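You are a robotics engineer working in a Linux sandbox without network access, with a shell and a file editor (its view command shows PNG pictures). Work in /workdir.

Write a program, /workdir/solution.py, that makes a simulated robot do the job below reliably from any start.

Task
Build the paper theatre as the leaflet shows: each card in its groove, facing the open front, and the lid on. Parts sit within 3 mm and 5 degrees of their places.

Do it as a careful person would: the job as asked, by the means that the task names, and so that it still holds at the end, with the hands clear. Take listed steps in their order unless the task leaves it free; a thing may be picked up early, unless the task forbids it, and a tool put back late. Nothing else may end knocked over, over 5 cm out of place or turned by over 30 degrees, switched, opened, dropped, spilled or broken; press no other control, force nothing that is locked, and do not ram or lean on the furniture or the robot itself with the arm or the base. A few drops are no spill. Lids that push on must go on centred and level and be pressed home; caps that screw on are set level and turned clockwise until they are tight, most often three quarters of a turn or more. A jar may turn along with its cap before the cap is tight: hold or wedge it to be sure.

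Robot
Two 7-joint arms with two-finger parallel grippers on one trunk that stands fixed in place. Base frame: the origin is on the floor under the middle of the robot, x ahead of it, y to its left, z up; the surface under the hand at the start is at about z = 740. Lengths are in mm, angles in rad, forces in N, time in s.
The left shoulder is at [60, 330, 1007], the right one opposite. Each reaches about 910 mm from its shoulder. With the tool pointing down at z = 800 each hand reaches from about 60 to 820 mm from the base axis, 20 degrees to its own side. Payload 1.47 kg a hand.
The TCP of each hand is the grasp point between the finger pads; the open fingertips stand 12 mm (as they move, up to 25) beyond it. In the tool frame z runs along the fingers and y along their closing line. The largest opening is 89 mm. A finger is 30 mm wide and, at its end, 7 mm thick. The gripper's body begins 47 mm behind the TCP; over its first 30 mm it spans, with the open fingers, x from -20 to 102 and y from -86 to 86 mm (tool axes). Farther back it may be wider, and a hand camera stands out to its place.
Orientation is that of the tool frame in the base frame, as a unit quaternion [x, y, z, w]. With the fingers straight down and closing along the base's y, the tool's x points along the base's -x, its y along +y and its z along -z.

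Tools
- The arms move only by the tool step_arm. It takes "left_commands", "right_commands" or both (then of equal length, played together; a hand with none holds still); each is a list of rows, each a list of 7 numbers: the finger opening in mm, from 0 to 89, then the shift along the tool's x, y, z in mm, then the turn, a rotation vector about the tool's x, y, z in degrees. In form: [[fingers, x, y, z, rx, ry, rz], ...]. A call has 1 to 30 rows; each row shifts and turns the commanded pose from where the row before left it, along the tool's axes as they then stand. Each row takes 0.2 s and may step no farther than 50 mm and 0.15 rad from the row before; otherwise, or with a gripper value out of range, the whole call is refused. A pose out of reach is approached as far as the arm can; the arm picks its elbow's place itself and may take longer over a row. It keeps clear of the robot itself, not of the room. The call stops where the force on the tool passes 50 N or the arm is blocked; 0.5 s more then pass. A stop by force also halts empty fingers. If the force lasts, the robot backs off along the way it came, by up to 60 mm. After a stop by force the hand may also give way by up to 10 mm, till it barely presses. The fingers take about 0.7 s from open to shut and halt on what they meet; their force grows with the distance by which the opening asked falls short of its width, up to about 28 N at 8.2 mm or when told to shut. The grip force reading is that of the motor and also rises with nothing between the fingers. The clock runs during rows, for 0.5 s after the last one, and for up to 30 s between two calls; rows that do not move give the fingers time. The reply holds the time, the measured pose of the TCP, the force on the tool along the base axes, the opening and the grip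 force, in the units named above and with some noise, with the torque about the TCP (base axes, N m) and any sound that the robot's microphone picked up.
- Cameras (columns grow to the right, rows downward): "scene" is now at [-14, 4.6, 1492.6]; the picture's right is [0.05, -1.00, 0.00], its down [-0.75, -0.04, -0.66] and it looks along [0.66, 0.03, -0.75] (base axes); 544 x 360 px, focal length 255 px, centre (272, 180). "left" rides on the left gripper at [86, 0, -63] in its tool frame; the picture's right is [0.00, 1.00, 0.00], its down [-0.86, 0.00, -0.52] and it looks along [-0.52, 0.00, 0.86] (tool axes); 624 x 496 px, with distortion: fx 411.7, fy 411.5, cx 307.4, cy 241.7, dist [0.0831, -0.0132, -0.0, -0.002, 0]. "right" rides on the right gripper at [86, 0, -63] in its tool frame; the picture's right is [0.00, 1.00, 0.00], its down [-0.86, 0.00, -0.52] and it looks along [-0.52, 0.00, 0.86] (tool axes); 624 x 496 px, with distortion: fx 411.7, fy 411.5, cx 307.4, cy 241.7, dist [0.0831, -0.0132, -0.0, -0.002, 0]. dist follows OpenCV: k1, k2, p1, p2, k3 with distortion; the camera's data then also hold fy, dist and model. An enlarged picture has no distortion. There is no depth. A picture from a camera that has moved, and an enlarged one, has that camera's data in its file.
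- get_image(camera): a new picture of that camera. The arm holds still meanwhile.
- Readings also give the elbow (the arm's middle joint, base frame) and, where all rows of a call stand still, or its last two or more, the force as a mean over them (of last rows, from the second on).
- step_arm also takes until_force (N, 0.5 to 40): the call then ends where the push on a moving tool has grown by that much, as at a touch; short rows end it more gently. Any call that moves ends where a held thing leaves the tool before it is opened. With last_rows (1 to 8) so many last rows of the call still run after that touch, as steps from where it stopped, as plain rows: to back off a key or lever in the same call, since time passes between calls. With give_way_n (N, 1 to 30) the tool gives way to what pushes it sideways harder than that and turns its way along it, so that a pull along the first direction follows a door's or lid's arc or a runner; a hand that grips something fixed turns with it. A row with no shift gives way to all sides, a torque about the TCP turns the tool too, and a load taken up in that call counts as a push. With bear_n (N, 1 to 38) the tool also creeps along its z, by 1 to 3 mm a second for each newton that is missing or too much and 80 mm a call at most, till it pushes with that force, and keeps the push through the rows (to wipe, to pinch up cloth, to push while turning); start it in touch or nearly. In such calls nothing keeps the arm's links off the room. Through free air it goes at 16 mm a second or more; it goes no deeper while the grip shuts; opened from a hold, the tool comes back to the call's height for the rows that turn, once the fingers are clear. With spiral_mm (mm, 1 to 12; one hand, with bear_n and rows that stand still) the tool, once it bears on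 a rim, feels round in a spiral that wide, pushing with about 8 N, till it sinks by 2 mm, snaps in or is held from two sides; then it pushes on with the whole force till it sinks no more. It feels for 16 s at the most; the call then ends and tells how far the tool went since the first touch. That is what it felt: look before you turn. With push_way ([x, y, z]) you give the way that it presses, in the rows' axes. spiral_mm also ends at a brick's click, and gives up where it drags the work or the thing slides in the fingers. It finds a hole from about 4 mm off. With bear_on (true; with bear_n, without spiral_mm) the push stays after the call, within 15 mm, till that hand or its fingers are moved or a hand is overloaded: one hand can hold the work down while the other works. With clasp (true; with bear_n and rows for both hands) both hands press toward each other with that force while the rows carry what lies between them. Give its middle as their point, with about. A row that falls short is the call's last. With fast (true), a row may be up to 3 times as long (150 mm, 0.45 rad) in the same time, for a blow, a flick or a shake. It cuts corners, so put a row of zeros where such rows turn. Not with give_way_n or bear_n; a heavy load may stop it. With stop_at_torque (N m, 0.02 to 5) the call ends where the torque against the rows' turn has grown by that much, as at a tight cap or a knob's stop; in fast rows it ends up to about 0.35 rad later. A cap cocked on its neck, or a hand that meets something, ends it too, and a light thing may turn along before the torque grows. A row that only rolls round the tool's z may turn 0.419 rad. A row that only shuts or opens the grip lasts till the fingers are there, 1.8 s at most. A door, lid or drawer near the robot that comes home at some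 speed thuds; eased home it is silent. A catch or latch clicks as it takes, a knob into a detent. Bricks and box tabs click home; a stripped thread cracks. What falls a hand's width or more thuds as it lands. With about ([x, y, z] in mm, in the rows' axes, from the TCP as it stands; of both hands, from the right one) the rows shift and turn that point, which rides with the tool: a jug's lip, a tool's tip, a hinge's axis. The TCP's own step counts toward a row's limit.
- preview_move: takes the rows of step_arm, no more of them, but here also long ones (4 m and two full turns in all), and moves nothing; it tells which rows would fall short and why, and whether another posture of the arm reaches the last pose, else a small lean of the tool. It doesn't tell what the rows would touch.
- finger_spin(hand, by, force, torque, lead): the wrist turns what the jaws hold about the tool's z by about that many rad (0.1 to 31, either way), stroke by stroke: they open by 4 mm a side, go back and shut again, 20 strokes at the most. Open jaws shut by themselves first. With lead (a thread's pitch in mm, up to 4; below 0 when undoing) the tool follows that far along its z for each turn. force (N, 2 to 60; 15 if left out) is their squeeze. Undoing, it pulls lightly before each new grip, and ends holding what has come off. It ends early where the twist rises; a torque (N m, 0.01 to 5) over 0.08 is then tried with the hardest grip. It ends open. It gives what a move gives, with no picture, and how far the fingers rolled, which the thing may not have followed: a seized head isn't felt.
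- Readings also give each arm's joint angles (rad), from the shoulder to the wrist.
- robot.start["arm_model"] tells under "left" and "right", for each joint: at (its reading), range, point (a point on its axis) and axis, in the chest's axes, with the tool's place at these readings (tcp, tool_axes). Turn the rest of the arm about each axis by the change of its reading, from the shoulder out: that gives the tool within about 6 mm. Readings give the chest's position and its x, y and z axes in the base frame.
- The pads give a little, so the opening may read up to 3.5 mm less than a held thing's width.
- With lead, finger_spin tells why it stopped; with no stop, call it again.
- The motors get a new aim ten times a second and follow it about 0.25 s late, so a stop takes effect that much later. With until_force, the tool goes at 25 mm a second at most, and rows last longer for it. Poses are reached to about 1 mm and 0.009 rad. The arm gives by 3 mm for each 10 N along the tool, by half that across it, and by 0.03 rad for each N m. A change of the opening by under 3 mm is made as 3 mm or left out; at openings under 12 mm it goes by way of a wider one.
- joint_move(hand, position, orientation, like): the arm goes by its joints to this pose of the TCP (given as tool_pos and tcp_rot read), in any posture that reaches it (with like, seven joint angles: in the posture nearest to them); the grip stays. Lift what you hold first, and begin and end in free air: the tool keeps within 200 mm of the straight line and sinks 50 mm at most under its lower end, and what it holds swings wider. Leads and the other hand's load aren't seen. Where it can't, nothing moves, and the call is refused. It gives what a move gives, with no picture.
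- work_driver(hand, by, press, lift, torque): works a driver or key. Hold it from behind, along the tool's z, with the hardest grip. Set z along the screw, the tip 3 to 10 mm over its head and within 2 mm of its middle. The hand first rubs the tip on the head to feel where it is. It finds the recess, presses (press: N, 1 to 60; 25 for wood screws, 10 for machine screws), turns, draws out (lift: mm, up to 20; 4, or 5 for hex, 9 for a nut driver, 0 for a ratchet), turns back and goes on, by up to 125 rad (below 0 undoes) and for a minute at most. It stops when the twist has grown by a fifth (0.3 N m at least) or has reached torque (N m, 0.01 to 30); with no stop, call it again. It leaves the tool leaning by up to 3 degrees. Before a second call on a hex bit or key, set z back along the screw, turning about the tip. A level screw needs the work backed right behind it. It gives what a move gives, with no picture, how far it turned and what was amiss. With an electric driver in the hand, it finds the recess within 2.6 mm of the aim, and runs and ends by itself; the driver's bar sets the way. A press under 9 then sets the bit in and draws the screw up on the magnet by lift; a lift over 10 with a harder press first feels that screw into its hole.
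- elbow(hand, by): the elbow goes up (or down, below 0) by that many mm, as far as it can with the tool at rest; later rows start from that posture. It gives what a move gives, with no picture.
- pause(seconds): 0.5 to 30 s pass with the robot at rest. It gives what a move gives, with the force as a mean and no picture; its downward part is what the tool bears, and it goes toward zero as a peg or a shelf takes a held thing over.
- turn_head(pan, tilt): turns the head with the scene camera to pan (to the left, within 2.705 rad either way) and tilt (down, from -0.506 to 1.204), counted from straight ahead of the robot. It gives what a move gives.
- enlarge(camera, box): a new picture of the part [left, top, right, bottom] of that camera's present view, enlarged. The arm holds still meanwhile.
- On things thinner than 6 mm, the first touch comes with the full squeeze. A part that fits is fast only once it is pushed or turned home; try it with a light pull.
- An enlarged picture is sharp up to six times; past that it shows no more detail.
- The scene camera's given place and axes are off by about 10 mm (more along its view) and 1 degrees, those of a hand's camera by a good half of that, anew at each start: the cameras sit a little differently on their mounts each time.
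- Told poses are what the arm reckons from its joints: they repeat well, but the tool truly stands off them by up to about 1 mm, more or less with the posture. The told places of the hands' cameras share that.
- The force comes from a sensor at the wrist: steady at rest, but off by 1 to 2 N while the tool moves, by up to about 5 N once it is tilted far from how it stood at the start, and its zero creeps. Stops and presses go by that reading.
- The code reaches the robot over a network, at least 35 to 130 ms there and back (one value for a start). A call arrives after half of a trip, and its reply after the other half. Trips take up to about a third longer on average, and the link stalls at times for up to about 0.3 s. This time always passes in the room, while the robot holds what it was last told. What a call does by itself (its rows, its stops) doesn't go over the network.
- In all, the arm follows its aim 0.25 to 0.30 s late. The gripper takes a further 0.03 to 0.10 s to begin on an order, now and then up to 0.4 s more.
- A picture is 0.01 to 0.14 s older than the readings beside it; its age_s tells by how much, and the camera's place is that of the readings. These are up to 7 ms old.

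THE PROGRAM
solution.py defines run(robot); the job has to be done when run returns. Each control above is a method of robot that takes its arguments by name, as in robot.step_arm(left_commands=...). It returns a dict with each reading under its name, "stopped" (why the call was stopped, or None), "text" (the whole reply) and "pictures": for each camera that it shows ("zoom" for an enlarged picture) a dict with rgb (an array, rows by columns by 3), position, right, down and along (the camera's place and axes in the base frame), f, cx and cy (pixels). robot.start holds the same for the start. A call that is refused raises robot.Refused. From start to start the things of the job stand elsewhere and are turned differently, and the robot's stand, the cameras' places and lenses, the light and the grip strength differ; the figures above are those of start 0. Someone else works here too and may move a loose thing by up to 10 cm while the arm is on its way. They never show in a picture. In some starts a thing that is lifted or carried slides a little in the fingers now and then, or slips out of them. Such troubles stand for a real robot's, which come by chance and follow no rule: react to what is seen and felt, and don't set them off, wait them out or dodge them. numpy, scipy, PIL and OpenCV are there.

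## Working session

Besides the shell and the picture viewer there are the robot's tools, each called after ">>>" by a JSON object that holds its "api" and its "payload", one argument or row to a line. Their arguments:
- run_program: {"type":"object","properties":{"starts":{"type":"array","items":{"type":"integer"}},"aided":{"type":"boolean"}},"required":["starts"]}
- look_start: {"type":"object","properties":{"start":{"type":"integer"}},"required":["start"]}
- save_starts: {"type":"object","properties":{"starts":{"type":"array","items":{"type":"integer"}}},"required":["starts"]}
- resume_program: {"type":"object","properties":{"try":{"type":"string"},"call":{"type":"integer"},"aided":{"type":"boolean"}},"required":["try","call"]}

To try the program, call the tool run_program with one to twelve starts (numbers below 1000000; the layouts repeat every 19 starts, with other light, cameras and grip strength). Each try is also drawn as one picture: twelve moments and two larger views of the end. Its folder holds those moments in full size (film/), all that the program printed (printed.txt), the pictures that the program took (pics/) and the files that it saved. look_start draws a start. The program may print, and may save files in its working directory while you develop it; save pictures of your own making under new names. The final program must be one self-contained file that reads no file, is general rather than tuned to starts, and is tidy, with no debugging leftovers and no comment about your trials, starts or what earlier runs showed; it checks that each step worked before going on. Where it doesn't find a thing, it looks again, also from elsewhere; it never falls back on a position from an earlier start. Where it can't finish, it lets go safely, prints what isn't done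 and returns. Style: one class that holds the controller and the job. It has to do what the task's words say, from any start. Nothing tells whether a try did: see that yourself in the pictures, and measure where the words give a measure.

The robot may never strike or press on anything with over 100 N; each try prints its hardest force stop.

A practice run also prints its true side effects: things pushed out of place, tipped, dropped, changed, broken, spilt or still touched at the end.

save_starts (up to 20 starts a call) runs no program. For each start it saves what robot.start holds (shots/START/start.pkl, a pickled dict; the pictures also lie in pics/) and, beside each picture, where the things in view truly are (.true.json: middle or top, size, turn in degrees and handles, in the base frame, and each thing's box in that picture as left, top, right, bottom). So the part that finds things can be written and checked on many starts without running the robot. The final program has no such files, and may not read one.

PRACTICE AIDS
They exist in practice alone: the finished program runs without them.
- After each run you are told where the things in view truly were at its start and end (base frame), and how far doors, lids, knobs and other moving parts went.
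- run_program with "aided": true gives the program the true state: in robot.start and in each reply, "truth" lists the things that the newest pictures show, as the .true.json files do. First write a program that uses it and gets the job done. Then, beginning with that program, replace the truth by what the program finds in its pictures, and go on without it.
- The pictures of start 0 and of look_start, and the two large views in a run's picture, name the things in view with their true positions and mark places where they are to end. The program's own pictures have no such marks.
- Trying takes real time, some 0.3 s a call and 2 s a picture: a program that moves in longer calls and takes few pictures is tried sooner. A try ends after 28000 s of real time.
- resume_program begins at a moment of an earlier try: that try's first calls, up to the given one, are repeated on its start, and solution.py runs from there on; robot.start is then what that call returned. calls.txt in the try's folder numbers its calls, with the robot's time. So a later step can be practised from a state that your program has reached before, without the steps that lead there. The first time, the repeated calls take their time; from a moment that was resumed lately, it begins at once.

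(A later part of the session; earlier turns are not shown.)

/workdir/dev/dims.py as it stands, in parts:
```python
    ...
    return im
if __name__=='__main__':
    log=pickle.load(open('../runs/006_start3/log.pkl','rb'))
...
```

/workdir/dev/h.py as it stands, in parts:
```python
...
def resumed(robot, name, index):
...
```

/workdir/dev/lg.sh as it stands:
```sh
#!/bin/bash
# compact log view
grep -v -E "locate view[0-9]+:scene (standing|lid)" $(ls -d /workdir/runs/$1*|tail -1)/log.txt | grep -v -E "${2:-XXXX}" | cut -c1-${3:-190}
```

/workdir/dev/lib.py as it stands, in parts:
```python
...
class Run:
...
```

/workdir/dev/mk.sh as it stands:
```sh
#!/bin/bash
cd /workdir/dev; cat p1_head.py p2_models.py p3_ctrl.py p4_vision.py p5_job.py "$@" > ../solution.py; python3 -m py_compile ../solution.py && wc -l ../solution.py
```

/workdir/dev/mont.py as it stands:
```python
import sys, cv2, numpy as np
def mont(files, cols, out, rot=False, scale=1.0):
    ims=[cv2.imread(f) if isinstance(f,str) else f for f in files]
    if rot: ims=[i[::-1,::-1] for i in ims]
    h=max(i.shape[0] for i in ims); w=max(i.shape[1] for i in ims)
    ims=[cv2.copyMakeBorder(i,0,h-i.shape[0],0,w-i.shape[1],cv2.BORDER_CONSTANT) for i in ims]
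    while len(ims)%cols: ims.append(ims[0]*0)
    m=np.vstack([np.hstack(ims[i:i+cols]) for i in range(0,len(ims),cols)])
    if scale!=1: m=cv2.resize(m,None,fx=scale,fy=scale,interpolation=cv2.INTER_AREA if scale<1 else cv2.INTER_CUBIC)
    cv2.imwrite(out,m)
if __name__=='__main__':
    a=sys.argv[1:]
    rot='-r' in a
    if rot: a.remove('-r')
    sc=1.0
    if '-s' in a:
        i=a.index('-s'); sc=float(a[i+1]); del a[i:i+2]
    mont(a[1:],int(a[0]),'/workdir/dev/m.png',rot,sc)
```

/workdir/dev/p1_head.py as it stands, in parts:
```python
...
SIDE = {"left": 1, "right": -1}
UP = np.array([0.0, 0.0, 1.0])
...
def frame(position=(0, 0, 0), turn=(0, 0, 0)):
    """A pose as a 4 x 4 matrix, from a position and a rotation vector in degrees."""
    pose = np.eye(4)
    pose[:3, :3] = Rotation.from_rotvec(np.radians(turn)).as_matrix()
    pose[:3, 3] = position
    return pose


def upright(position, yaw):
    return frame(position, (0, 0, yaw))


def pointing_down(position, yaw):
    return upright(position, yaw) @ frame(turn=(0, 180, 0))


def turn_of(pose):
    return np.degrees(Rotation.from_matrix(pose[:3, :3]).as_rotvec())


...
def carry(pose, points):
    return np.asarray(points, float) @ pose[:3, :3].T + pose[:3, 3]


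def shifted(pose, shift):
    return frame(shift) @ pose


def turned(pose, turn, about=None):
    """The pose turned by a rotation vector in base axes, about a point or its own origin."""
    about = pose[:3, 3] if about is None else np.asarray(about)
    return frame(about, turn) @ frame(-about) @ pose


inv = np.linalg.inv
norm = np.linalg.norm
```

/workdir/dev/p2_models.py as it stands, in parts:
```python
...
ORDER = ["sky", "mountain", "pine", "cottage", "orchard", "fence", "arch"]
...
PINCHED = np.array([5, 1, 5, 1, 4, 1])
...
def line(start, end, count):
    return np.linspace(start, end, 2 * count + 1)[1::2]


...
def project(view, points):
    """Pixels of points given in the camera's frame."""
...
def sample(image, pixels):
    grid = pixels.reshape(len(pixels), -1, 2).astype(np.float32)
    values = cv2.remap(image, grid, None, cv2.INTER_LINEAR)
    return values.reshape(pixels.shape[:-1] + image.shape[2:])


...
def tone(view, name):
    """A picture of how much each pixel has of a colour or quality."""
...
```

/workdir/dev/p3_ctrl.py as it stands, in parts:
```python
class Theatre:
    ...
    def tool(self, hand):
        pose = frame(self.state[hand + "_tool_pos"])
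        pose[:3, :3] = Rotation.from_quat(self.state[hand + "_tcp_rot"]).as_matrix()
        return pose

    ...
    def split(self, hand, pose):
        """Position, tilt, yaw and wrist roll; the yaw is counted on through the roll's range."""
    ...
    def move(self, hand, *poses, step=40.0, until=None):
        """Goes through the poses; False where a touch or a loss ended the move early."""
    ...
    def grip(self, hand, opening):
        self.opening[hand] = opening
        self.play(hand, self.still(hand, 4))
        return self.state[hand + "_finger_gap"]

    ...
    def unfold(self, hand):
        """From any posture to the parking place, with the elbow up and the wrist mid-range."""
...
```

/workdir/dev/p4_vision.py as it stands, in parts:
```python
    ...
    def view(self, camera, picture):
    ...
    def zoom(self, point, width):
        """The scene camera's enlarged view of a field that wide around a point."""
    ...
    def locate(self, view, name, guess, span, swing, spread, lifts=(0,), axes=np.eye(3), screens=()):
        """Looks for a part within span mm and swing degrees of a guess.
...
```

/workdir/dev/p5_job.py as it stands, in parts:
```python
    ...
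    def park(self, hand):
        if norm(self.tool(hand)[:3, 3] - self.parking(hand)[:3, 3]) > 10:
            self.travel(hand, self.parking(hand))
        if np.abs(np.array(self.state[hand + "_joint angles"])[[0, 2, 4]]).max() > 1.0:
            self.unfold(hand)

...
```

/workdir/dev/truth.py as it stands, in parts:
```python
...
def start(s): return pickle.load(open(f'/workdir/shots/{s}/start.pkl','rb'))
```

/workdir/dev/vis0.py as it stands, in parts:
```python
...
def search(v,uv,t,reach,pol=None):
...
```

>>> {"api": "run_program", "payload": {
  "starts": [120,121,122,123,124,125,126,127,128,129,130,131],
  "aided": true
}}

```text
start 120: the program ran to its end; ended at 211 s after 103 calls; force stops 0; side effects: none; picture: runs/026_start120/film.png
truly, at the start (base frame, mm): theatre case middle [608.0, 122.0, 791.0], turned 88.0 degrees; sky card middle [705.0, -291.0, 791.0], turned -90.0 degrees; mountain card middle [563.0, 312.0, 791.0], turned -90.0 degrees; pine card middle [642.0, 453.0, 791.0], turned -90.0 degrees; cottage card middle [610.0, -296.0, 791.0], turned -90.0 degrees; orchard card middle [487.0, 452.0, 791.0], turned -90.0 degrees; fence card middle [656.0, -156.0, 791.0], turned -90.0 degrees; arch card middle [721.0, 313.0, 791.0], turned -90.0 degrees; theatre lid middle [512.0, -166.0, 763.0], turned -90.0 degrees; paper theatre parts board middle [592.0, -221.0, 749.0], turned -90.0 degrees; paper theatre parts board middle [604.0, 382.0, 749.0], turned -90.0 degrees
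truly, at the end (base frame, mm): theatre case middle [451.0, 31.0, 791.0], turned -90.0 degrees; sky card middle [493.0, 31.0, 797.0], turned -90.0 degrees; mountain card middle [478.0, 31.0, 797.0], turned -90.0 degrees; pine card middle [598.0, 454.0, 753.0], turned -90.0 degrees; cottage card middle [610.0, -296.0, 791.0], turned -90.0 degrees; orchard card middle [487.0, 452.0, 791.0], turned -90.0 degrees; fence card middle [656.0, -156.0, 791.0], turned -90.0 degrees; arch card middle [722.0, 313.0, 791.0], turned -90.0 degrees; theatre lid middle [512.0, -166.0, 763.0], turned -90.0 degrees; paper theatre parts board middle [604.0, 382.0, 749.0], turned -90.0 degrees; paper theatre parts board middle [592.0, -221.0, 749.0], turned -90.0 degrees
the pine slipped out of the fingers

start 121: the program ran to its end; ended at 390 s after 198 calls; force stops 0; side effects: none; picture: runs/026_start121/film.png
truly, at the start (base frame, mm): theatre case middle [649.0, 110.0, 791.0], turned -41.0 degrees; sky card middle [712.0, -306.0, 791.0], turned -101.0 degrees; mountain card middle [615.0, 307.0, 791.0], turned -91.0 degrees; pine card middle [698.0, 445.0, 791.0], turned -91.0 degrees; cottage card middle [618.0, -293.0, 791.0], turned -101.0 degrees; orchard card middle [543.0, 448.0, 791.0], turned -91.0 degrees; fence card middle [690.0, -164.0, 791.0], turned -101.0 degrees; arch card middle [773.0, 303.0, 791.0], turned -91.0 degrees; theatre lid middle [547.0, -146.0, 763.0], turned -101.0 degrees; paper theatre parts board middle [658.0, 376.0, 749.0], turned -91.0 degrees; paper theatre parts board middle [614.0, -215.0, 749.0], turned -101.0 degrees
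truly, at the end (base frame, mm): theatre case middle [451.0, 30.0, 791.0], turned -90.0 degrees; sky card middle [492.0, 30.0, 797.0], turned -90.0 degrees; mountain card middle [478.0, 30.0, 797.0], turned -90.0 degrees; pine card middle [462.0, 30.0, 797.0], turned -90.0 degrees; cottage card middle [448.0, 29.0, 797.0], turned -90.0 degrees; orchard card middle [433.0, 30.0, 797.0], turned -90.0 degrees; fence card middle [418.0, 29.0, 797.0], turned -90.0 degrees; arch card middle [402.0, 29.0, 797.0], turned -90.0 degrees; theatre lid middle [451.0, 29.0, 852.0], turned -90.0 degrees; paper theatre parts board middle [658.0, 376.0, 749.0], turned -91.0 degrees; paper theatre parts board middle [614.0, -215.0, 749.0], turned -101.0 degrees

start 122: the program ran to its end; ended at 404 s after 207 calls; force stops 0; side effects: none; picture: runs/026_start122/film.png
truly, at the start (base frame, mm): theatre case middle [589.0, 114.0, 791.0], turned -29.0 degrees; sky card middle [700.0, -297.0, 791.0], turned -97.0 degrees; mountain card middle [560.0, 286.0, 791.0], turned -88.0 degrees; pine card middle [634.0, 429.0, 791.0], turned -88.0 degrees; cottage card middle [605.0, -289.0, 791.0], turned -97.0 degrees; orchard card middle [480.0, 423.0, 791.0], turned -88.0 degrees; fence card middle [668.0, -156.0, 791.0], turned -97.0 degrees; arch card middle [718.0, 292.0, 791.0], turned -88.0 degrees; theatre lid middle [524.0, -148.0, 763.0], turned -97.0 degrees; paper theatre parts board middle [596.0, -213.0, 749.0], turned -97.0 degrees
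truly, at the end (base frame, mm): theatre case middle [449.0, 31.0, 791.0], turned -90.0 degrees; sky card middle [491.0, 31.0, 797.0], turned -90.0 degrees; mountain card middle [476.0, 31.0, 797.0], turned -90.0 degrees; pine card middle [462.0, 31.0, 797.0], turned -90.0 degrees; cottage card middle [446.0, 31.0, 797.0], turned -90.0 degrees; orchard card middle [432.0, 31.0, 797.0], turned -90.0 degrees; fence card middle [417.0, 32.0, 797.0], turned -90.0 degrees; arch card middle [402.0, 32.0, 797.0], turned -90.0 degrees; theatre lid middle [450.0, 31.0, 852.0], turned -90.0 degrees; paper theatre parts board middle [599.0, 358.0, 749.0], turned -88.0 degrees; paper theatre parts board middle [596.0, -213.0, 749.0], turned -97.0 degrees

start 123: the program ran to its end; ended at 401 s after 199 calls; force stops 0; side effects: none; picture: runs/026_start123/film.png
truly, at the start (base frame, mm): theatre case middle [650.0, 60.0, 791.0], turned 3.0 degrees; sky card middle [702.0, -240.0, 791.0], turned -68.0 degrees; mountain card middle [561.0, 268.0, 791.0], turned -80.0 degrees; pine card middle [615.0, 419.0, 791.0], turned -80.0 degrees; cottage card middle [616.0, -280.0, 791.0], turned -68.0 degrees; orchard card middle [463.0, 392.0, 791.0], turned -80.0 degrees; fence card middle [606.0, -133.0, 791.0], turned -68.0 degrees; arch card middle [717.0, 295.0, 791.0], turned -80.0 degrees; theatre lid middle [468.0, -212.0, 763.0], turned -64.0 degrees; paper theatre parts board middle [571.0, -217.0, 749.0], turned -68.0 degrees; paper theatre parts board middle [589.0, 344.0, 749.0], turned -80.0 degrees
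truly, at the end (base frame, mm): theatre case middle [449.0, 29.0, 791.0], turned -90.0 degrees; sky card middle [491.0, 30.0, 797.0], turned -90.0 degrees; mountain card middle [476.0, 29.0, 797.0], turned -90.0 degrees; pine card middle [461.0, 30.0, 797.0], turned -90.0 degrees; cottage card middle [446.0, 30.0, 797.0], turned -90.0 degrees; orchard card middle [431.0, 29.0, 797.0], turned -89.0 degrees; fence card middle [417.0, 30.0, 797.0], turned -90.0 degrees; arch card middle [401.0, 30.0, 797.0], turned -90.0 degrees; theatre lid middle [450.0, 30.0, 852.0], turned -90.0 degrees; paper theatre parts board middle [589.0, 344.0, 749.0], turned -80.0 degrees; paper theatre parts board middle [571.0, -217.0, 749.0], turned -68.0 degrees

start 124: the program ran to its end; ended at 412 s after 199 calls; force stops 0; side effects: none; picture: runs/026_start124/film.png
truly, at the start (base frame, mm): theatre case middle [688.0, 86.0, 791.0], turned 98.0 degrees; sky card middle [729.0, -320.0, 791.0], turned -93.0 degrees; mountain card middle [607.0, 260.0, 791.0], turned -88.0 degrees; pine card middle [682.0, 402.0, 791.0], turned -88.0 degrees; cottage card middle [634.0, -321.0, 791.0], turned -93.0 degrees; orchard card middle [527.0, 397.0, 791.0], turned -88.0 degrees; fence card middle [686.0, -183.0, 791.0], turned -93.0 degrees; arch card middle [765.0, 265.0, 791.0], turned -88.0 degrees; theatre lid middle [522.0, -187.0, 763.0], turned -66.0 degrees; paper theatre parts board middle [619.0, -245.0, 749.0], turned -93.0 degrees
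truly, at the end (base frame, mm): theatre case middle [450.0, 31.0, 791.0], turned -90.0 degrees; sky card middle [492.0, 31.0, 797.0], turned -90.0 degrees; mountain card middle [477.0, 31.0, 797.0], turned -90.0 degrees; pine card middle [462.0, 31.0, 797.0], turned -90.0 degrees; cottage card middle [447.0, 31.0, 797.0], turned -90.0 degrees; orchard card middle [432.0, 31.0, 797.0], turned -90.0 degrees; fence card middle [417.0, 31.0, 797.0], turned -90.0 degrees; arch card middle [402.0, 32.0, 797.0], turned -90.0 degrees; theatre lid middle [451.0, 31.0, 852.0], turned -90.0 degrees; paper theatre parts board middle [646.0, 331.0, 749.0], turned -88.0 degrees; paper theatre parts board middle [619.0, -245.0, 749.0], turned -93.0 degrees

start 125: the program ran to its end; ended at 407 s after 198 calls; force stops 0; side effects: none; picture: runs/026_start125/film.png
truly, at the start (base frame, mm): theatre case middle [579.0, 79.0, 791.0], turned -93.0 degrees; sky card middle [722.0, -256.0, 791.0], turned -90.0 degrees; mountain card middle [561.0, 280.0, 791.0], turned -85.0 degrees; pine card middle [628.0, 426.0, 791.0], turned -85.0 degrees; cottage card middle [627.0, -260.0, 791.0], turned -90.0 degrees; orchard card middle [474.0, 413.0, 791.0], turned -85.0 degrees; fence card middle [672.0, -121.0, 791.0], turned -90.0 degrees; arch card middle [718.0, 294.0, 791.0], turned -85.0 degrees; theatre lid middle [529.0, -130.0, 763.0], turned -90.0 degrees; paper theatre parts board middle [608.0, -185.0, 749.0], turned -90.0 degrees; paper theatre parts board middle [596.0, 353.0, 749.0], turned -85.0 degrees
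truly, at the end (base frame, mm): theatre case middle [450.0, 50.0, 791.0], turned -91.0 degrees; sky card middle [492.0, 50.0, 797.0], turned -91.0 degrees; mountain card middle [477.0, 50.0, 797.0], turned -90.0 degrees; pine card middle [462.0, 49.0, 797.0], turned -90.0 degrees; cottage card middle [447.0, 50.0, 797.0], turned -91.0 degrees; orchard card middle [432.0, 50.0, 797.0], turned -91.0 degrees; fence card middle [416.0, 50.0, 797.0], turned -90.0 degrees; arch card middle [401.0, 50.0, 797.0], turned -91.0 degrees; theatre lid middle [450.0, 50.0, 852.0], turned -91.0 degrees; paper theatre parts board middle [596.0, 353.0, 749.0], turned -85.0 degrees; paper theatre parts board middle [608.0, -185.0, 749.0], turned -90.0 degrees

start 126: the program ran to its end; ended at 386 s after 198 calls; force stops 0; side effects: none; picture: runs/026_start126/film.png
truly, at the start (base frame, mm): theatre case middle [606.0, 140.0, 791.0], turned -87.0 degrees; sky card middle [708.0, -189.0, 791.0], turned -89.0 degrees; mountain card middle [571.0, 417.0, 791.0], turned -93.0 degrees; pine card middle [658.0, 553.0, 791.0], turned -93.0 degrees; cottage card middle [613.0, -195.0, 791.0], turned -89.0 degrees; orchard card middle [503.0, 561.0, 791.0], turned -93.0 degrees; fence card middle [655.0, -55.0, 791.0], turned -89.0 degrees; arch card middle [729.0, 410.0, 791.0], turned -93.0 degrees; theatre lid middle [509.0, -51.0, 763.0], turned -104.0 degrees
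truly, at the end (base frame, mm): theatre case middle [439.0, 120.0, 791.0], turned -90.0 degrees; sky card middle [481.0, 120.0, 797.0], turned -90.0 degrees; mountain card middle [466.0, 120.0, 797.0], turned -90.0 degrees; pine card middle [451.0, 121.0, 797.0], turned -90.0 degrees; cottage card middle [436.0, 121.0, 797.0], turned -90.0 degrees; orchard card middle [421.0, 121.0, 797.0], turned -90.0 degrees; fence card middle [406.0, 121.0, 797.0], turned -90.0 degrees; arch card middle [391.0, 121.0, 797.0], turned -90.0 degrees; theatre lid middle [439.0, 120.0, 852.0], turned -90.0 degrees; paper theatre parts board middle [616.0, 485.0, 749.0], turned -93.0 degrees

start 127: the program ran to its end; ended at 406 s after 199 calls; force stops 0; side effects: none; picture: runs/026_start127/film.png
truly, at the start (base frame, mm): theatre case middle [707.0, 52.0, 791.0], turned 20.0 degrees; sky card middle [753.0, -348.0, 791.0], turned -97.0 degrees; mountain card middle [618.0, 260.0, 791.0], turned -91.0 degrees; pine card middle [700.0, 398.0, 791.0], turned -91.0 degrees; cottage card middle [658.0, -341.0, 791.0], turned -97.0 degrees; orchard card middle [545.0, 401.0, 791.0], turned -91.0 degrees; fence card middle [720.0, -207.0, 791.0], turned -97.0 degrees; arch card middle [776.0, 257.0, 791.0], turned -91.0 degrees; theatre lid middle [576.0, -199.0, 763.0], turned -97.0 degrees; paper theatre parts board middle [660.0, 329.0, 749.0], turned -91.0 degrees
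truly, at the end (base frame, mm): theatre case middle [450.0, 30.0, 791.0], turned -90.0 degrees; sky card middle [492.0, 29.0, 797.0], turned -90.0 degrees; mountain card middle [477.0, 30.0, 797.0], turned -90.0 degrees; pine card middle [462.0, 30.0, 797.0], turned -90.0 degrees; cottage card middle [447.0, 30.0, 797.0], turned -90.0 degrees; orchard card middle [432.0, 30.0, 797.0], turned -91.0 degrees; fence card middle [417.0, 30.0, 797.0], turned -90.0 degrees; arch card middle [402.0, 30.0, 797.0], turned -90.0 degrees; theatre lid middle [451.0, 30.0, 852.0], turned -90.0 degrees; paper theatre parts board middle [661.0, 329.0, 749.0], turned -91.0 degrees; paper theatre parts board middle [648.0, -264.0, 749.0], turned -97.0 degrees

start 128: the program ran to its end; ended at 407 s after 199 calls; force stops 0; side effects: none; picture: runs/026_start128/film.png
truly, at the start (base frame, mm): theatre case middle [706.0, 27.0, 791.0], turned -24.0 degrees; sky card middle [789.0, -358.0, 791.0], turned -84.0 degrees; mountain card middle [673.0, 213.0, 791.0], turned -91.0 degrees; pine card middle [755.0, 352.0, 791.0], turned -91.0 degrees; cottage card middle [695.0, -372.0, 791.0], turned -84.0 degrees; orchard card middle [600.0, 354.0, 791.0], turned -91.0 degrees; fence card middle [726.0, -228.0, 791.0], turned -84.0 degrees; arch card middle [831.0, 212.0, 791.0], turned -91.0 degrees; theatre lid middle [594.0, -263.0, 763.0], turned -176.0 degrees; paper theatre parts board middle [669.0, -300.0, 749.0], turned -84.0 degrees
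truly, at the end (base frame, mm): theatre case middle [449.0, 31.0, 791.0], turned -89.0 degrees; sky card middle [491.0, 31.0, 797.0], turned -89.0 degrees; mountain card middle [476.0, 30.0, 797.0], turned -90.0 degrees; pine card middle [461.0, 31.0, 797.0], turned -89.0 degrees; cottage card middle [447.0, 31.0, 797.0], turned -90.0 degrees; orchard card middle [431.0, 31.0, 797.0], turned -90.0 degrees; fence card middle [416.0, 30.0, 797.0], turned -90.0 degrees; arch card middle [401.0, 30.0, 797.0], turned -89.0 degrees; theatre lid middle [450.0, 31.0, 852.0], turned -90.0 degrees; paper theatre parts board middle [669.0, -299.0, 749.0], turned -84.0 degrees; paper theatre parts board middle [711.0, 281.0, 749.0], turned -90.0 degrees

start 129: the program ran to its end; ended at 392 s after 200 calls; force stops 0; side effects: none; picture: runs/026_start129/film.png
truly, at the start (base frame, mm): theatre case middle [666.0, 2.0, 791.0], turned 69.0 degrees; sky card middle [735.0, -326.0, 791.0], turned -78.0 degrees; mountain card middle [614.0, 227.0, 791.0], turned -85.0 degrees; pine card middle [681.0, 373.0, 791.0], turned -85.0 degrees; cottage card middle [643.0, -352.0, 791.0], turned -78.0 degrees; orchard card middle [527.0, 360.0, 791.0], turned -85.0 degrees; fence card middle [657.0, -205.0, 791.0], turned -78.0 degrees; arch card middle [771.0, 240.0, 791.0], turned -85.0 degrees; theatre lid middle [519.0, -246.0, 763.0], turned -78.0 degrees; paper theatre parts board middle [649.0, 300.0, 749.0], turned -85.0 degrees
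truly, at the end (base frame, mm): theatre case middle [449.0, 27.0, 791.0], turned -89.0 degrees; sky card middle [491.0, 27.0, 797.0], turned -89.0 degrees; mountain card middle [476.0, 27.0, 797.0], turned -89.0 degrees; pine card middle [461.0, 27.0, 797.0], turned -89.0 degrees; cottage card middle [446.0, 27.0, 797.0], turned -90.0 degrees; orchard card middle [431.0, 27.0, 797.0], turned -90.0 degrees; fence card middle [416.0, 27.0, 797.0], turned -89.0 degrees; arch card middle [401.0, 27.0, 797.0], turned -89.0 degrees; theatre lid middle [450.0, 27.0, 852.0], turned -89.0 degrees; paper theatre parts board middle [649.0, 300.0, 749.0], turned -85.0 degrees; paper theatre parts board middle [609.0, -283.0, 749.0], turned -78.0 degrees

start 130: the program ran to its end; ended at 456 s after 221 calls; force stops 0; side effects: none; picture: runs/026_start130/film.png
truly, at the start (base frame, mm): theatre case middle [649.0, 115.0, 791.0], turned 148.0 degrees; sky card middle [719.0, -261.0, 791.0], turned -92.0 degrees; mountain card middle [566.0, 311.0, 791.0], turned -91.0 degrees; pine card middle [648.0, 450.0, 791.0], turned -91.0 degrees; cottage card middle [624.0, -263.0, 791.0], turned -92.0 degrees; orchard card middle [493.0, 452.0, 791.0], turned -91.0 degrees; fence card middle [673.0, -124.0, 791.0], turned -92.0 degrees; arch card middle [724.0, 309.0, 791.0], turned -91.0 degrees; theatre lid middle [529.0, -130.0, 763.0], turned -92.0 degrees
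truly, at the end (base frame, mm): theatre case middle [450.0, 29.0, 791.0], turned -90.0 degrees; sky card middle [492.0, 29.0, 797.0], turned -90.0 degrees; mountain card middle [477.0, 29.0, 797.0], turned -90.0 degrees; pine card middle [462.0, 29.0, 797.0], turned -91.0 degrees; cottage card middle [447.0, 29.0, 797.0], turned -90.0 degrees; orchard card middle [432.0, 30.0, 797.0], turned -90.0 degrees; fence card middle [417.0, 29.0, 797.0], turned -90.0 degrees; arch card middle [402.0, 30.0, 797.0], turned -90.0 degrees; theatre lid middle [451.0, 29.0, 852.0], turned -90.0 degrees; paper theatre parts board middle [609.0, 380.0, 749.0], turned -91.0 degrees; paper theatre parts board middle [607.0, -187.0, 749.0], turned -92.0 degrees

start 131: the program ran to its end; ended at 407 s after 199 calls; force stops 0; side effects: none; picture: runs/026_start131/film.png
truly, at the start (base frame, mm): theatre case middle [626.0, 99.0, 791.0], turned 125.0 degrees; sky card middle [708.0, -260.0, 791.0], turned -92.0 degrees; mountain card middle [564.0, 303.0, 791.0], turned -88.0 degrees; pine card middle [640.0, 445.0, 791.0], turned -88.0 degrees; cottage card middle [613.0, -262.0, 791.0], turned -92.0 degrees; orchard card middle [485.0, 441.0, 791.0], turned -88.0 degrees; fence card middle [662.0, -124.0, 791.0], turned -92.0 degrees; arch card middle [722.0, 307.0, 791.0], turned -88.0 degrees; theatre lid middle [518.0, -130.0, 763.0], turned -92.0 degrees; paper theatre parts board middle [597.0, -187.0, 749.0], turned -92.0 degrees; paper theatre parts board middle [603.0, 374.0, 749.0], turned -88.0 degrees
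truly, at the end (base frame, mm): theatre case middle [450.0, 29.0, 791.0], turned -90.0 degrees; sky card middle [492.0, 30.0, 797.0], turned -90.0 degrees; mountain card middle [477.0, 29.0, 797.0], turned -90.0 degrees; pine card middle [462.0, 29.0, 797.0], turned -90.0 degrees; cottage card middle [447.0, 29.0, 797.0], turned -90.0 degrees; orchard card middle [432.0, 29.0, 797.0], turned -90.0 degrees; fence card middle [417.0, 29.0, 797.0], turned -90.0 degrees; arch card middle [402.0, 29.0, 797.0], turned -90.0 degrees; theatre lid middle [451.0, 29.0, 852.0], turned -90.0 degrees; paper theatre parts board middle [603.0, 374.0, 749.0], turned -88.0 degrees; paper theatre parts board middle [597.0, -187.0, 749.0], turned -92.0 degrees
```

```bash
cd /workdir/dev; grep -E "STOP|SLIP|DROP" ../runs/026_start120/log.txt | tail -3 | cut -c1-250; cat > x10.py <<'EOF'

def _run(robot):
    t = resumed(robot, '014_start101', 22)
    for hh in SIDE: t.unfold(hh)
    h = 'left'
    t.note(t.arm, robot.start['arm_model']['left']['range'])
    eye = t.eye(t.overview)[:3, 3]
    P = np.array([420, 20, 1080.])
    d = (eye - P) / norm(eye - P); tilt = np.degrees(np.arcsin(d[2]))
    for yaw, ops in ((0, (0, 20, 40, 60, 89)), (90, (20,))):
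        pose = turned(pointing_down(P, yaw + 180), (0, tilt, 0))
        t.move(h, pose)
        for op in ops:
            t.grip(h, float(op)); t.zoom(carry(pose, (0, 0, -80)), 480)
    t.park(h)
    for hand, x, y, swing in (('left', 190, 0, 0), ('left', 250, 0, 0), ('left', 190, 60, -30), ('left', 190, 0, -45), ('left', 190, -100, -30), ('left', 250, -100, -30), ('left', 170, 560, 0), ('left', 170, 620, 0), ('left', 290, 560, 0), ('left', 290, 620, 0), ('left', 170, 560, -30), ('left', 170, 560, 30)):
        res = []
        for flip in (90, -90):
            pose = turned(turned(pointing_down((x - 15, y, 755), flip), (0, -45, 0)), (0, 0, swing))
            rows = t.rows(hand, [shifted(pose, UP * 200), pose], 400)
            rows = [list(map(float, r)) for r in rows]
            M = np.eye(4); merged = []
            for i, r in enumerate(rows):
                M = M @ frame(r[1:4], r[4:7])
                if i % 3 == 2 or i >= len(rows) - 2: merged.append([r[0], *map(float, M[:3, 3]), *map(float, turn_of(M))]); M = np.eye(4)
            r = robot.preview_move(**{hand + '_commands': merged})
            res.append((len(merged), 'ok' if 'every row' in r['text'] else r['text'][:260].replace('\n', ' ')))
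        t.note(hand, x, y, swing, res)
EOF
./mk.sh debug.py h.py x10.py
```

```text
   STOP #93 step_arm: stopped in row 4 (left hand): the held thing left the tool; the commanded p F [-0.1, 0.3, 0.0] [0.3, -0.1, -0.5] T [-0.05, -0.02, 0.0] [0.01, 0.04, -0.01] gap 0.0 20.0
193.7 #94 SLIP pine left <636.80 443.90 975.50 -126.74 126.02 -1.97>
211.4 #103 DROP pine real [636.80 443.90 975.50] {centre:[598.00 454.00 753.00] yaw:-90.00 tilt:98 foot_top_z:[746.00 761.00]} view35:left view36:left view37:left view38:scene <450.58 31.24 740.03 -0.01 -0.05 -90.23>
1059 ../solution.py
```

>>> {"api": "resume_program", "payload": {
  "try": "015_start101",
  "call": 157
}}

```text
start 101: the program ran to its end; ended at 406 s after 44 calls; force stops 0; side effects: none; picture: runs/027_start101/film.png
truly, at the start (base frame, mm): theatre case middle [608.0, 122.0, 791.0], turned 88.0 degrees; sky card middle [705.0, -291.0, 791.0], turned -90.0 degrees; mountain card middle [563.0, 312.0, 791.0], turned -90.0 degrees; pine card middle [642.0, 453.0, 791.0], turned -90.0 degrees; cottage card middle [610.0, -296.0, 791.0], turned -90.0 degrees; orchard card middle [487.0, 452.0, 791.0], turned -90.0 degrees; fence card middle [656.0, -156.0, 791.0], turned -90.0 degrees; arch card middle [721.0, 313.0, 791.0], turned -90.0 degrees; theatre lid middle [512.0, -166.0, 763.0], turned -90.0 degrees; paper theatre parts board middle [592.0, -221.0, 749.0], turned -90.0 degrees; paper theatre parts board middle [604.0, 382.0, 749.0], turned -90.0 degrees
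truly, at the end (base frame, mm): theatre case middle [450.0, 31.0, 791.0], turned -90.0 degrees; sky card middle [283.0, -421.0, 741.0], turned -90.0 degrees; mountain card middle [282.0, 451.0, 741.0], turned -90.0 degrees; pine card middle [378.0, 281.0, 741.0], turned -90.0 degrees; cottage card middle [377.0, -250.0, 741.0], turned -90.0 degrees; orchard card middle [281.0, 151.0, 741.0], turned -89.0 degrees; fence card middle [281.0, -100.0, 741.0], turned -90.0 degrees; arch card middle [647.0, 24.0, 741.0], turned -90.0 degrees; theatre lid middle [511.0, -166.0, 763.0], turned -90.0 degrees; paper theatre parts board middle [604.0, 382.0, 749.0], turned -90.0 degrees; paper theatre parts board middle [591.0, -221.0, 749.0], turned -90.0 degrees
```

```bash
cd /workdir/dev; ./lg.sh 027 "grip" 520; cat > t7.py <<'EOF'
from lib import *
R=Run('027'); ims=[]
for i in range(1,7):
    v=R(i); t=R.t; tool=t.tool('left'); eye=t.eye(v)
    zs=np.arange(30,-270,-0.5); ys=np.arange(-110,110,0.5)
    Y,Z=np.meshgrid(ys,zs[::-1]); P=np.stack([0*Y,Y,Z],-1) if i<6 else np.stack([Y+30,0*Y,Z],-1)
    im=sample(v['image'],project(v,carry(inv(eye)@tool,P)))[:,:,::-1].astype(np.uint8).copy()
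    im=(255*(im/255.)**0.6).astype(np.uint8)
    for y in range(-100,101,20): cv2.line(im,(2*(y+110),0),(2*(y+110),600),(0,200,0) if y else (0,0,255),1)
    for z in range(-255,26,20): cv2.line(im,(0,2*(z+270)),(440,2*(z+270)),(0,200,0),1); cv2.putText(im,str(z),(0,2*(z+270)),0,.35,(255,0,0))
    ims.append(im)
mont(ims,3,'m.png',scale=1)
EOF
python3 t7.py
```

```text
376.9 #5 {left:{shoulder:[59.80 330.20 1007.00] stretch:648.90 behind:246.77 beside:75.95} right:{shoulder:[59.80 -329.80 1007.00] stretch:648.74 behind:246.81 beside:76.04}} [[-3.05 3.05] [-2.02 2.06] [-3.05 3.05] [-0.05 3.16] [-3.05 3.05] [-1.66 3.11] [-3.05 3.05]]
403.2 #22 left 190 0 0 [[3 left hand would fall short: row 3 (row 3: the arm would meet the robot's body; short by 11.0 mm and 0.0 rad; no clear posture reaches the last pose from here)] [11 left hand would fall short: row 11 (row 11: the arm would meet the robot's body; short by 11.0 mm and 0.0 rad; no clear posture reaches the last pose from here)]]
403.2 #24 left 250 0 0 [[3 ok] [11 left hand would fall short: row 11 (row 11: the arm would meet the robot's body; short by 3.0 mm and 0.0 rad; no clear posture reaches the last pose from here; it does with the tool turned by [0.0, 0.262, 0.0] rad about the base axes)]]
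403.2 #26 left 190 60 -30 [[5 left hand would fall short: row 5 (row 5: the arm would meet the robot's body; short by 12.0 mm and 0.0 rad; no clear posture reaches the last pose from here)] [10 left hand would fall short: row 9, 10 (row 9: joint 3, 7 at its end (1 is at the shoulder); short by 8.0 mm and 0.035 rad; no clear posture reaches the last pose from here)]]
403.2 #28 left 190 0 -45 [[5 left hand would fall short: row 5 (row 5: the arm would meet the robot's body; short by 14.0 mm and 0.0 rad; no clear posture reaches the last pose from here)] [9 left hand would fall short: row 9 (row 9: joint 3, 7 at its end (1 is at the shoulder); short by 181.0 mm and 0.0 rad; no clear posture reaches the last pose from here)]]
403.2 #30 left 190 -100 -30 [[5 left hand would fall short: row 5 (row 5: the arm would meet the robot's body; short by 12.0 mm and 0.0 rad; no clear posture reaches the last pose from here)] [10 left hand would fall short: row 10 (row 10: the arm would meet the robot's body; short by 12.0 mm and 0.0 rad; no clear posture reaches the last pose from here)]]
403.2 #32 left 250 -100 -30 [[5 ok] [10 ok]]
403.2 #34 left 170 560 0 [[3 ok] [11 ok]]
403.2 #36 left 170 620 0 [[3 ok] [11 ok]]
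403.2 #38 left 290 560 0 [[3 ok] [11 ok]]
403.2 #40 left 290 620 0 [[3 ok] [11 ok]]
403.2 #42 left 170 560 -30 [[17 ok] [10 ok]]
403.2 #44 left 170 560 30 [[5 left hand would fall short: row 5 (row 5: joint 2, 4 at its end (1 is at the shoulder); short by 174.0 mm and 0.0 rad; another posture of the arm reaches the last pose)] [12 left hand would fall short: row 12 (row 12: the arm would meet the robot's body; short by 200.0 mm and 0.0 rad; another posture of the arm reaches the last pose)]]
real 38
```

View /workdir/dev/m.png

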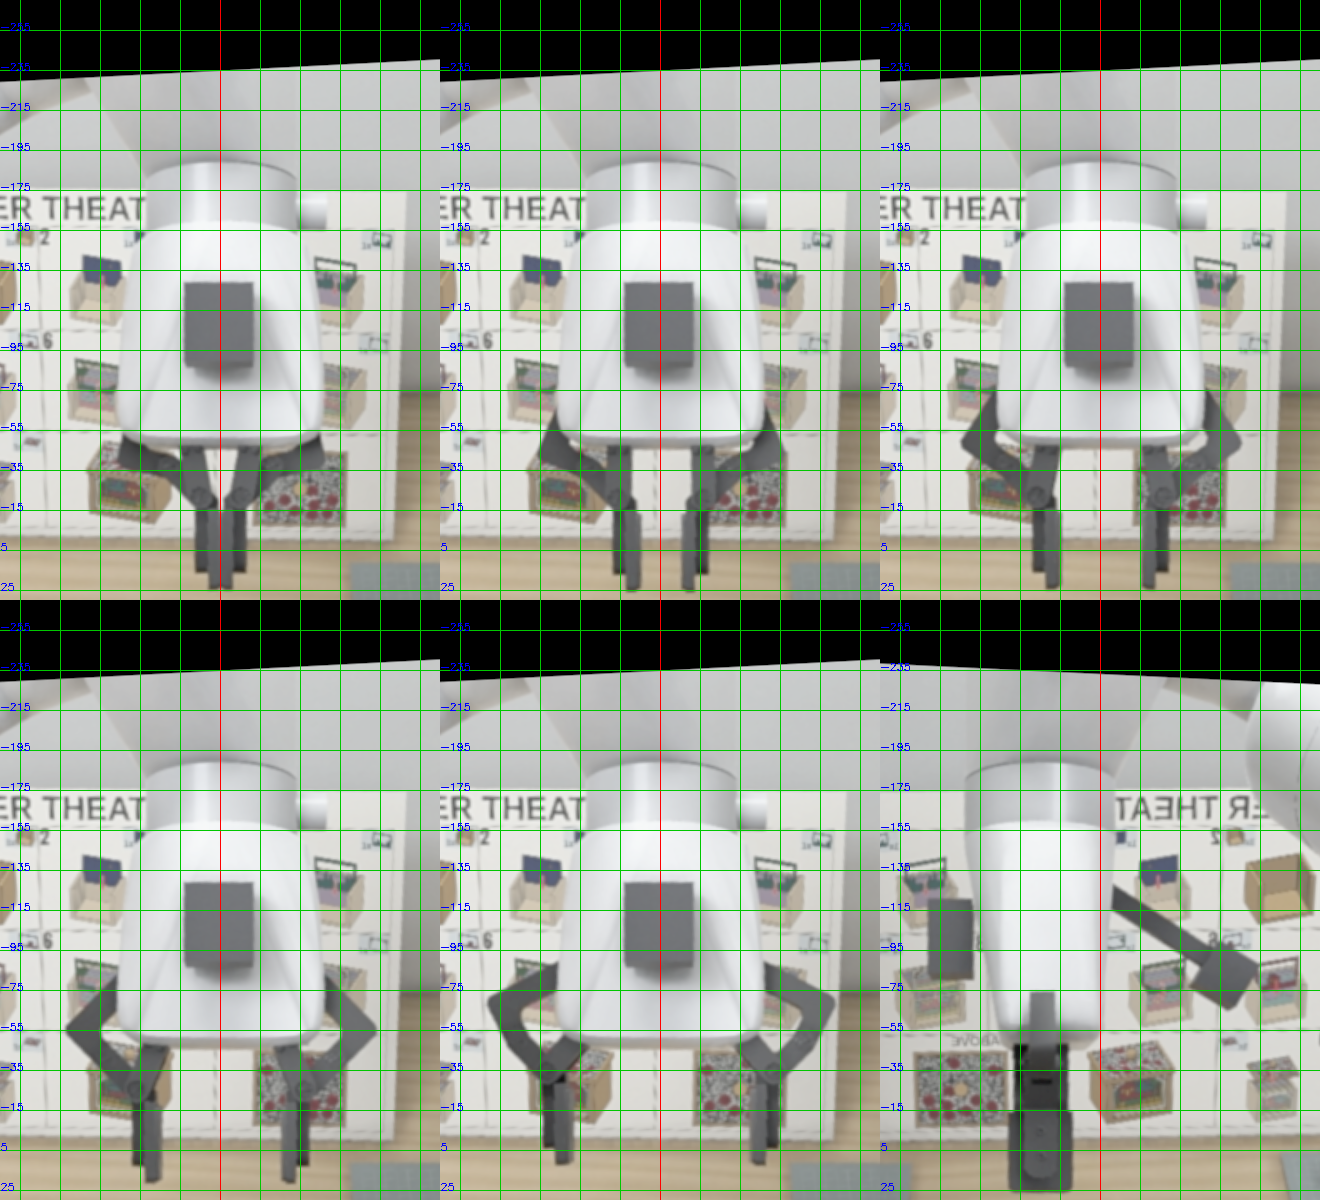

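```bash
cd /workdir/dev; cat > t8.py <<'EOF'
from lib import *
ims=[]
for run,ids in (('026_start120',(35,36,37)),('025_start111',(28,29,30)),('025_start111',(38,39,40)),('025_start111',(71,72,73))):
    R=Run(run); ims+=[R(i)['rgb'][:,:,::-1] for i in ids]
mont(ims,3,'m.png',scale=0.62)
EOF
python3 t8.py
```

```text
(no output)
```

View /workdir/dev/m.png

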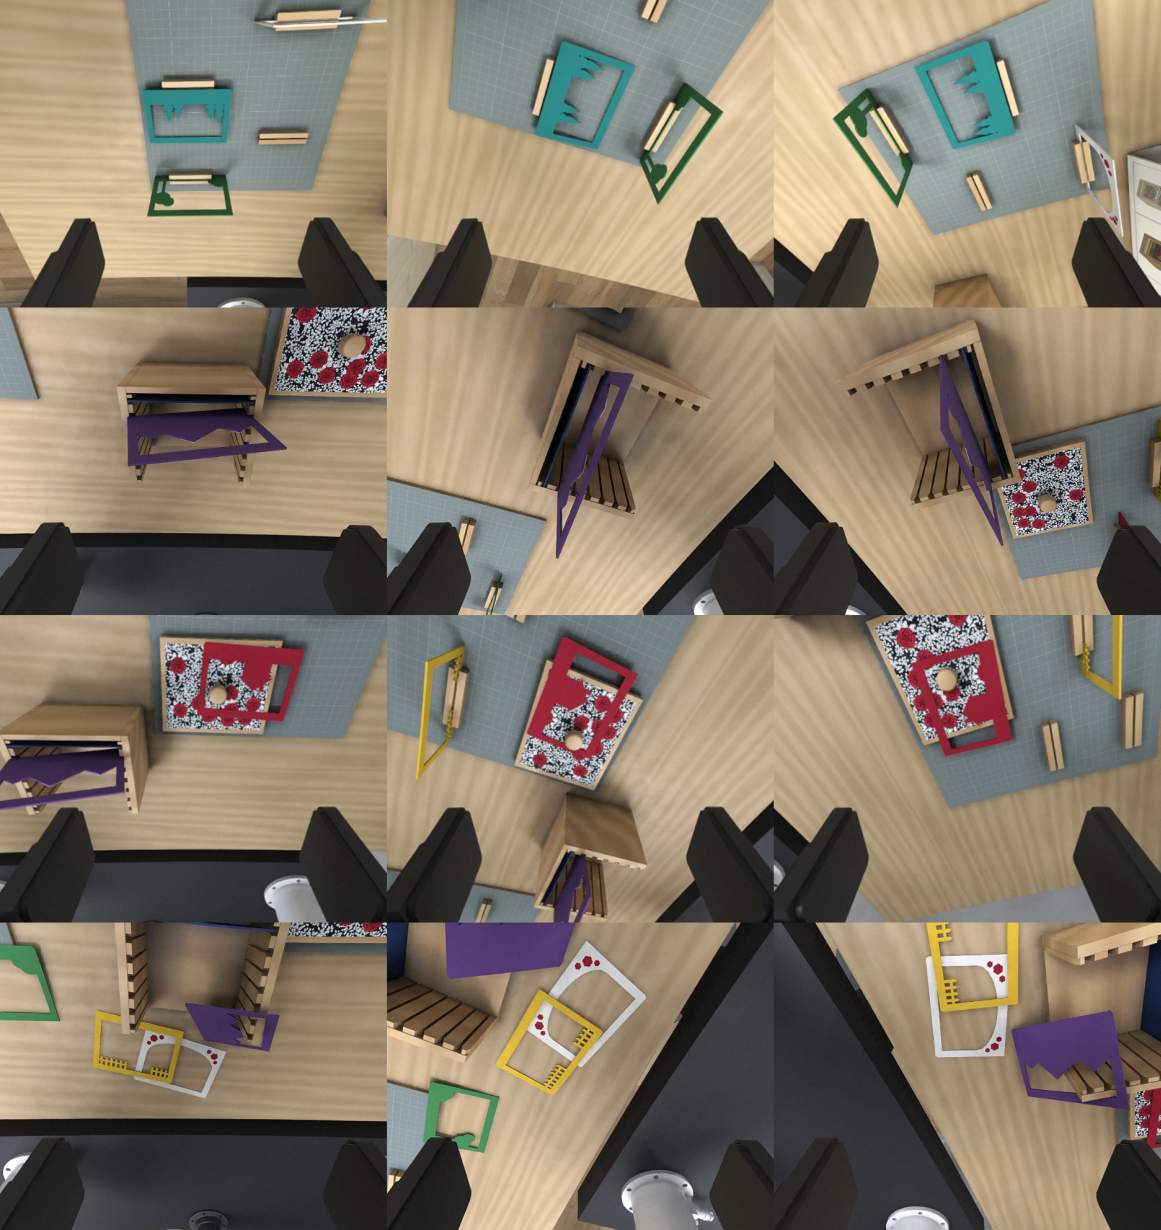

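```bash
cd /workdir/dev; cat x1.py | head -30; python3 - <<'EOF'
from lib import *
R=Run('015_start101'); print([(i,R.log[i]['hand'][0]) for i in range(len(R.log))])
EOF
```

```text
def _run(robot):
    t = resumed(robot, '014_start101', 22)
    t.survey()
    spots = [(330, -420), (330, 450), (330, 280), (330, -250), (330, 150), (330, -100), (600, 30)]
    for name, spot in zip(ORDER, spots):
        hand, held = t.take_card(name)
        for yaw in (-90, 90):
            t.travel(hand, upright((480, 60 * SIDE[hand], 930), yaw) @ inv(held))
            v = t.zoom((480, 60 * SIDE[hand], 930), 200); t.note('shown', name, yaw, v)
        t.travel(hand, upright((*spot, 890), -90) @ inv(held))
        t.grip(hand, 30.0)
        t.travel(hand, pointing_down((spot[0], spot[1], 960), 180)); t.note('lies', name, t.look(hand))
        t.park(hand)
    t.zoom((400, 0, 740), 1000)
[(0, 's'), (1, 's'), (2, 's'), (3, 's'), (4, 'r'), (5, 's'), (6, 's'), (7, 'r'), (8, 'l'), (9, 's'), (10, 's'), (11, 'l'), (12, 'l'), (13, 's'), (14, 's'), (15, 'l'), (16, 'r'), (17, 's'), (18, 's'), (19, 'r'), (20, 'l'), (21, 's'), (22, 's'), (23, 'l'), (24, 'r'), (25, 's'), (26, 's'), (27, 'r'), (28, 'l'), (29, 's'), (30, 's'), (31, 'l'), (32, 's')]
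```

```bash
cd /workdir/dev; cat > t9.py <<'EOF'
from lib import *
R=Run('015_start101'); ims=[]; S=3
for k,name in enumerate(ORDER):
    pair=[]
    for j,i in enumerate((5+4*k,6+4*k)):
        v=R(i); t=R.t; hand='right' if name in('sky','cottage','fence') else 'left'
        g=upright((480,60*SIDE[hand],930),(-90,90)[j])
        s,p=t.locate(v,name,g,16,10,PINCHED*2,axes=g[:3,[2,0,1]])
        X,Z=np.meshgrid(np.arange(-65,65,1/S),np.arange(50,-50,-1/S)); P=np.stack([X,0*X,Z],-1)
        im=sample(v['image'],project(v,carry(inv(t.eye(v))@p,P)))[:,:,::-1].astype(np.uint8).copy()
        if j==0:
            for x in range(-60,61,20):
                for z in range(-40,41,20): cv2.circle(im,((x+65)*S,(50-z)*S),2,(0,255,0) if x or z else (0,0,255),-1)
        else: im=cv2.resize(im,None,fx=1,fy=1)
        pair.append(im)
    ims.append(pair)
mont([p[0] for p in ims]+[ims[k][1] for k in (0,6)],3,'m.png',scale=1)
EOF
python3 t9.py
```

```text
(no output)
```

View /workdir/dev/m.png

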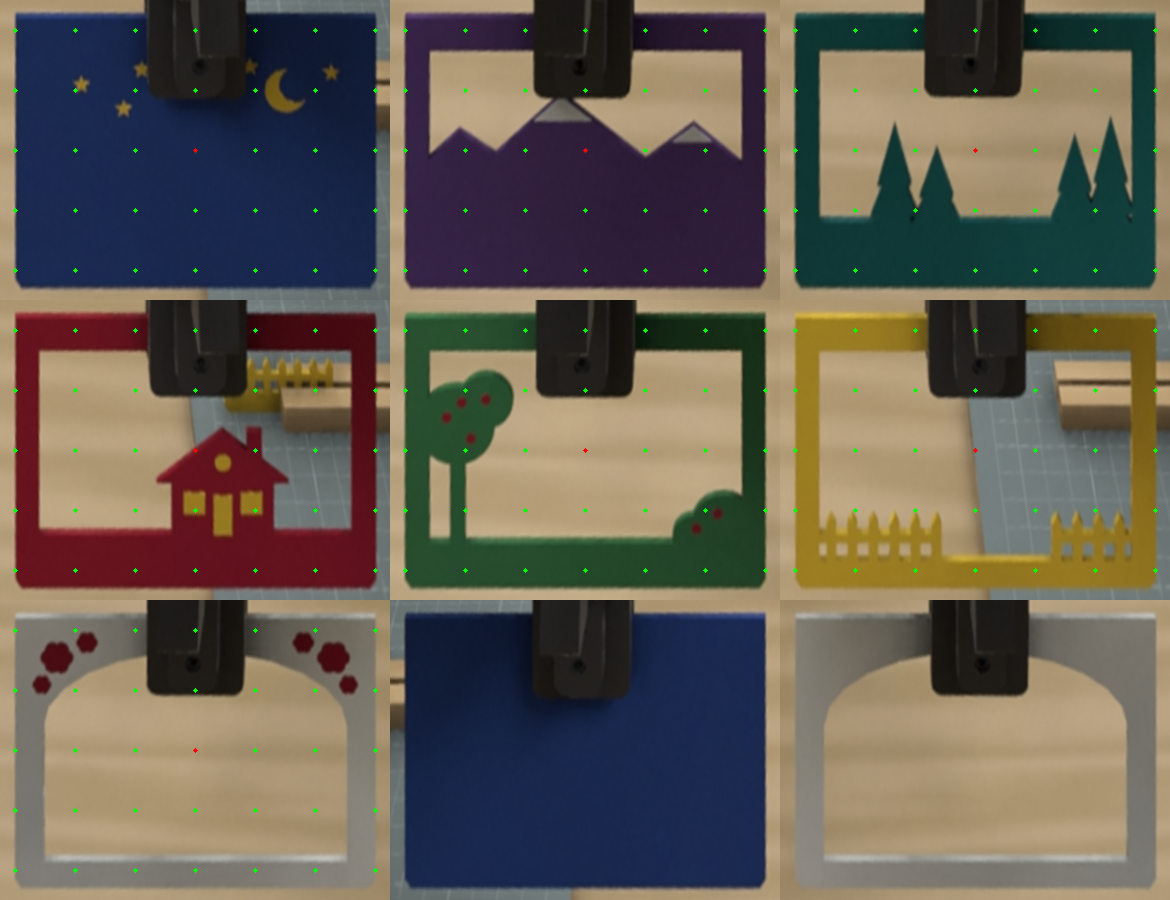

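```bash
cd /workdir/dev; cat truth.py; cat lay2.py | head -50; python3 - <<'EOF'
from lib import *
for r in ('026_start120','025_start111'):
    R=Run(r); print(''.join(l['hand'][0] for l in R.log))
EOF
ls ../shots | tr '\n' ' '
```

```text
import json, pickle, numpy as np
def truth(s):
    th={}
    for c in ['scene','left','right']:
        for t in json.load(open(f'/workdir/shots/{s}/pics/000_{c}.true.json'))['things']:
            n=t['name'].replace(' card','').replace('paper theatre parts ','').replace('theatre ','')
            if n=='board': n+= 'L' if t['centre'][1]>50 else 'R'
            th[n]=t
    return th
def start(s): return pickle.load(open(f'/workdir/shots/{s}/start.pkl','rb'))
from lib import *
ims=[]
for s in range(19):
    tr=truth(s); sc=0.17
    H,W=int(1100*sc),int(2100*sc)
    t=offline(); st=start(s); t.state=st; v=t.view('scene',st['pictures']['scene'])
    g=np.stack(np.meshgrid(1100-np.arange(H)/sc,1200-np.arange(W)/sc,[740.],indexing='ij'),-1)[:,:,0]
    im=sample(v['image'],project(v,carry(inv(v['told']),g)))[:,:,::-1].astype(np.uint8).copy()
    for y in (700,800,900,-500,-600): cv2.line(im,(int((1200-y)*sc),0),(int((1200-y)*sc),H),(0,0,255),1)
    cv2.putText(im,str(s),(5,20),0,0.7,(0,255,0),2)
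    ims.append(im)
    for b,names in (('boardL',['mountain','pine','orchard','arch']),('boardR',['sky','cottage','fence'])):
        if b in tr:
            B=upright(tr[b]['centre'],tr[b]['yaw']); print(s,b,tr[b]['centre'][:2],tr[b]['yaw'],[np.round(carry(inv(B),tr[n]['centre'])[:2]).tolist() for n in names if n in tr],end=' ')
    print()
mont(ims,4,'m.png')
ssssllllssllllrrrrssssrsrsrslslslslllls
ssssllllssllllrrrrssssrsrsrllllsllllsrrrrsllllsrsrssrssrssrsrssrssrssrllllsrrrrs
0 1 10 11 12 13 14 15 16 17 18 2 3 4 5 6 7 8 9 
```

```bash
cd /workdir/dev; cat > t10.py <<'EOF'
from lib import *
import re
def drops():
    out=[]
    for d in sorted(glob.glob('/workdir/runs/025_*')+glob.glob('/workdir/runs/026_start120')):
        for l in open(d+'/log.txt'):
            if ' DROP ' in l:
                w=l.split(); m=re.search(r'centre:\[(.*?)\] yaw:(\S+) tilt:(\S+)',l)
                out.append(dict(run=d.split('/')[-1],name=w[3],ids=[int(x) for x in re.findall(r'view(\d+)',l)],c=np.array(m.group(1).split(),float),yaw=float(m.group(2)),tilt=float(m.group(3))))
    return out
if __name__=='__main__':
    ims=[]
    for d in drops():
        if d['name']=='arch':
            R=Run(d['run'])
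            for i in d['ids'][1:3]:
                v=R(i); ims+=[v['rgb'][:,:,::-1], np.repeat((tone(v,'arch')*255).astype(np.uint8)[...,None],3,2)]
    mont(ims,4,'m.png',scale=0.5)
EOF
python3 t10.py
```

```text
(no output)
```

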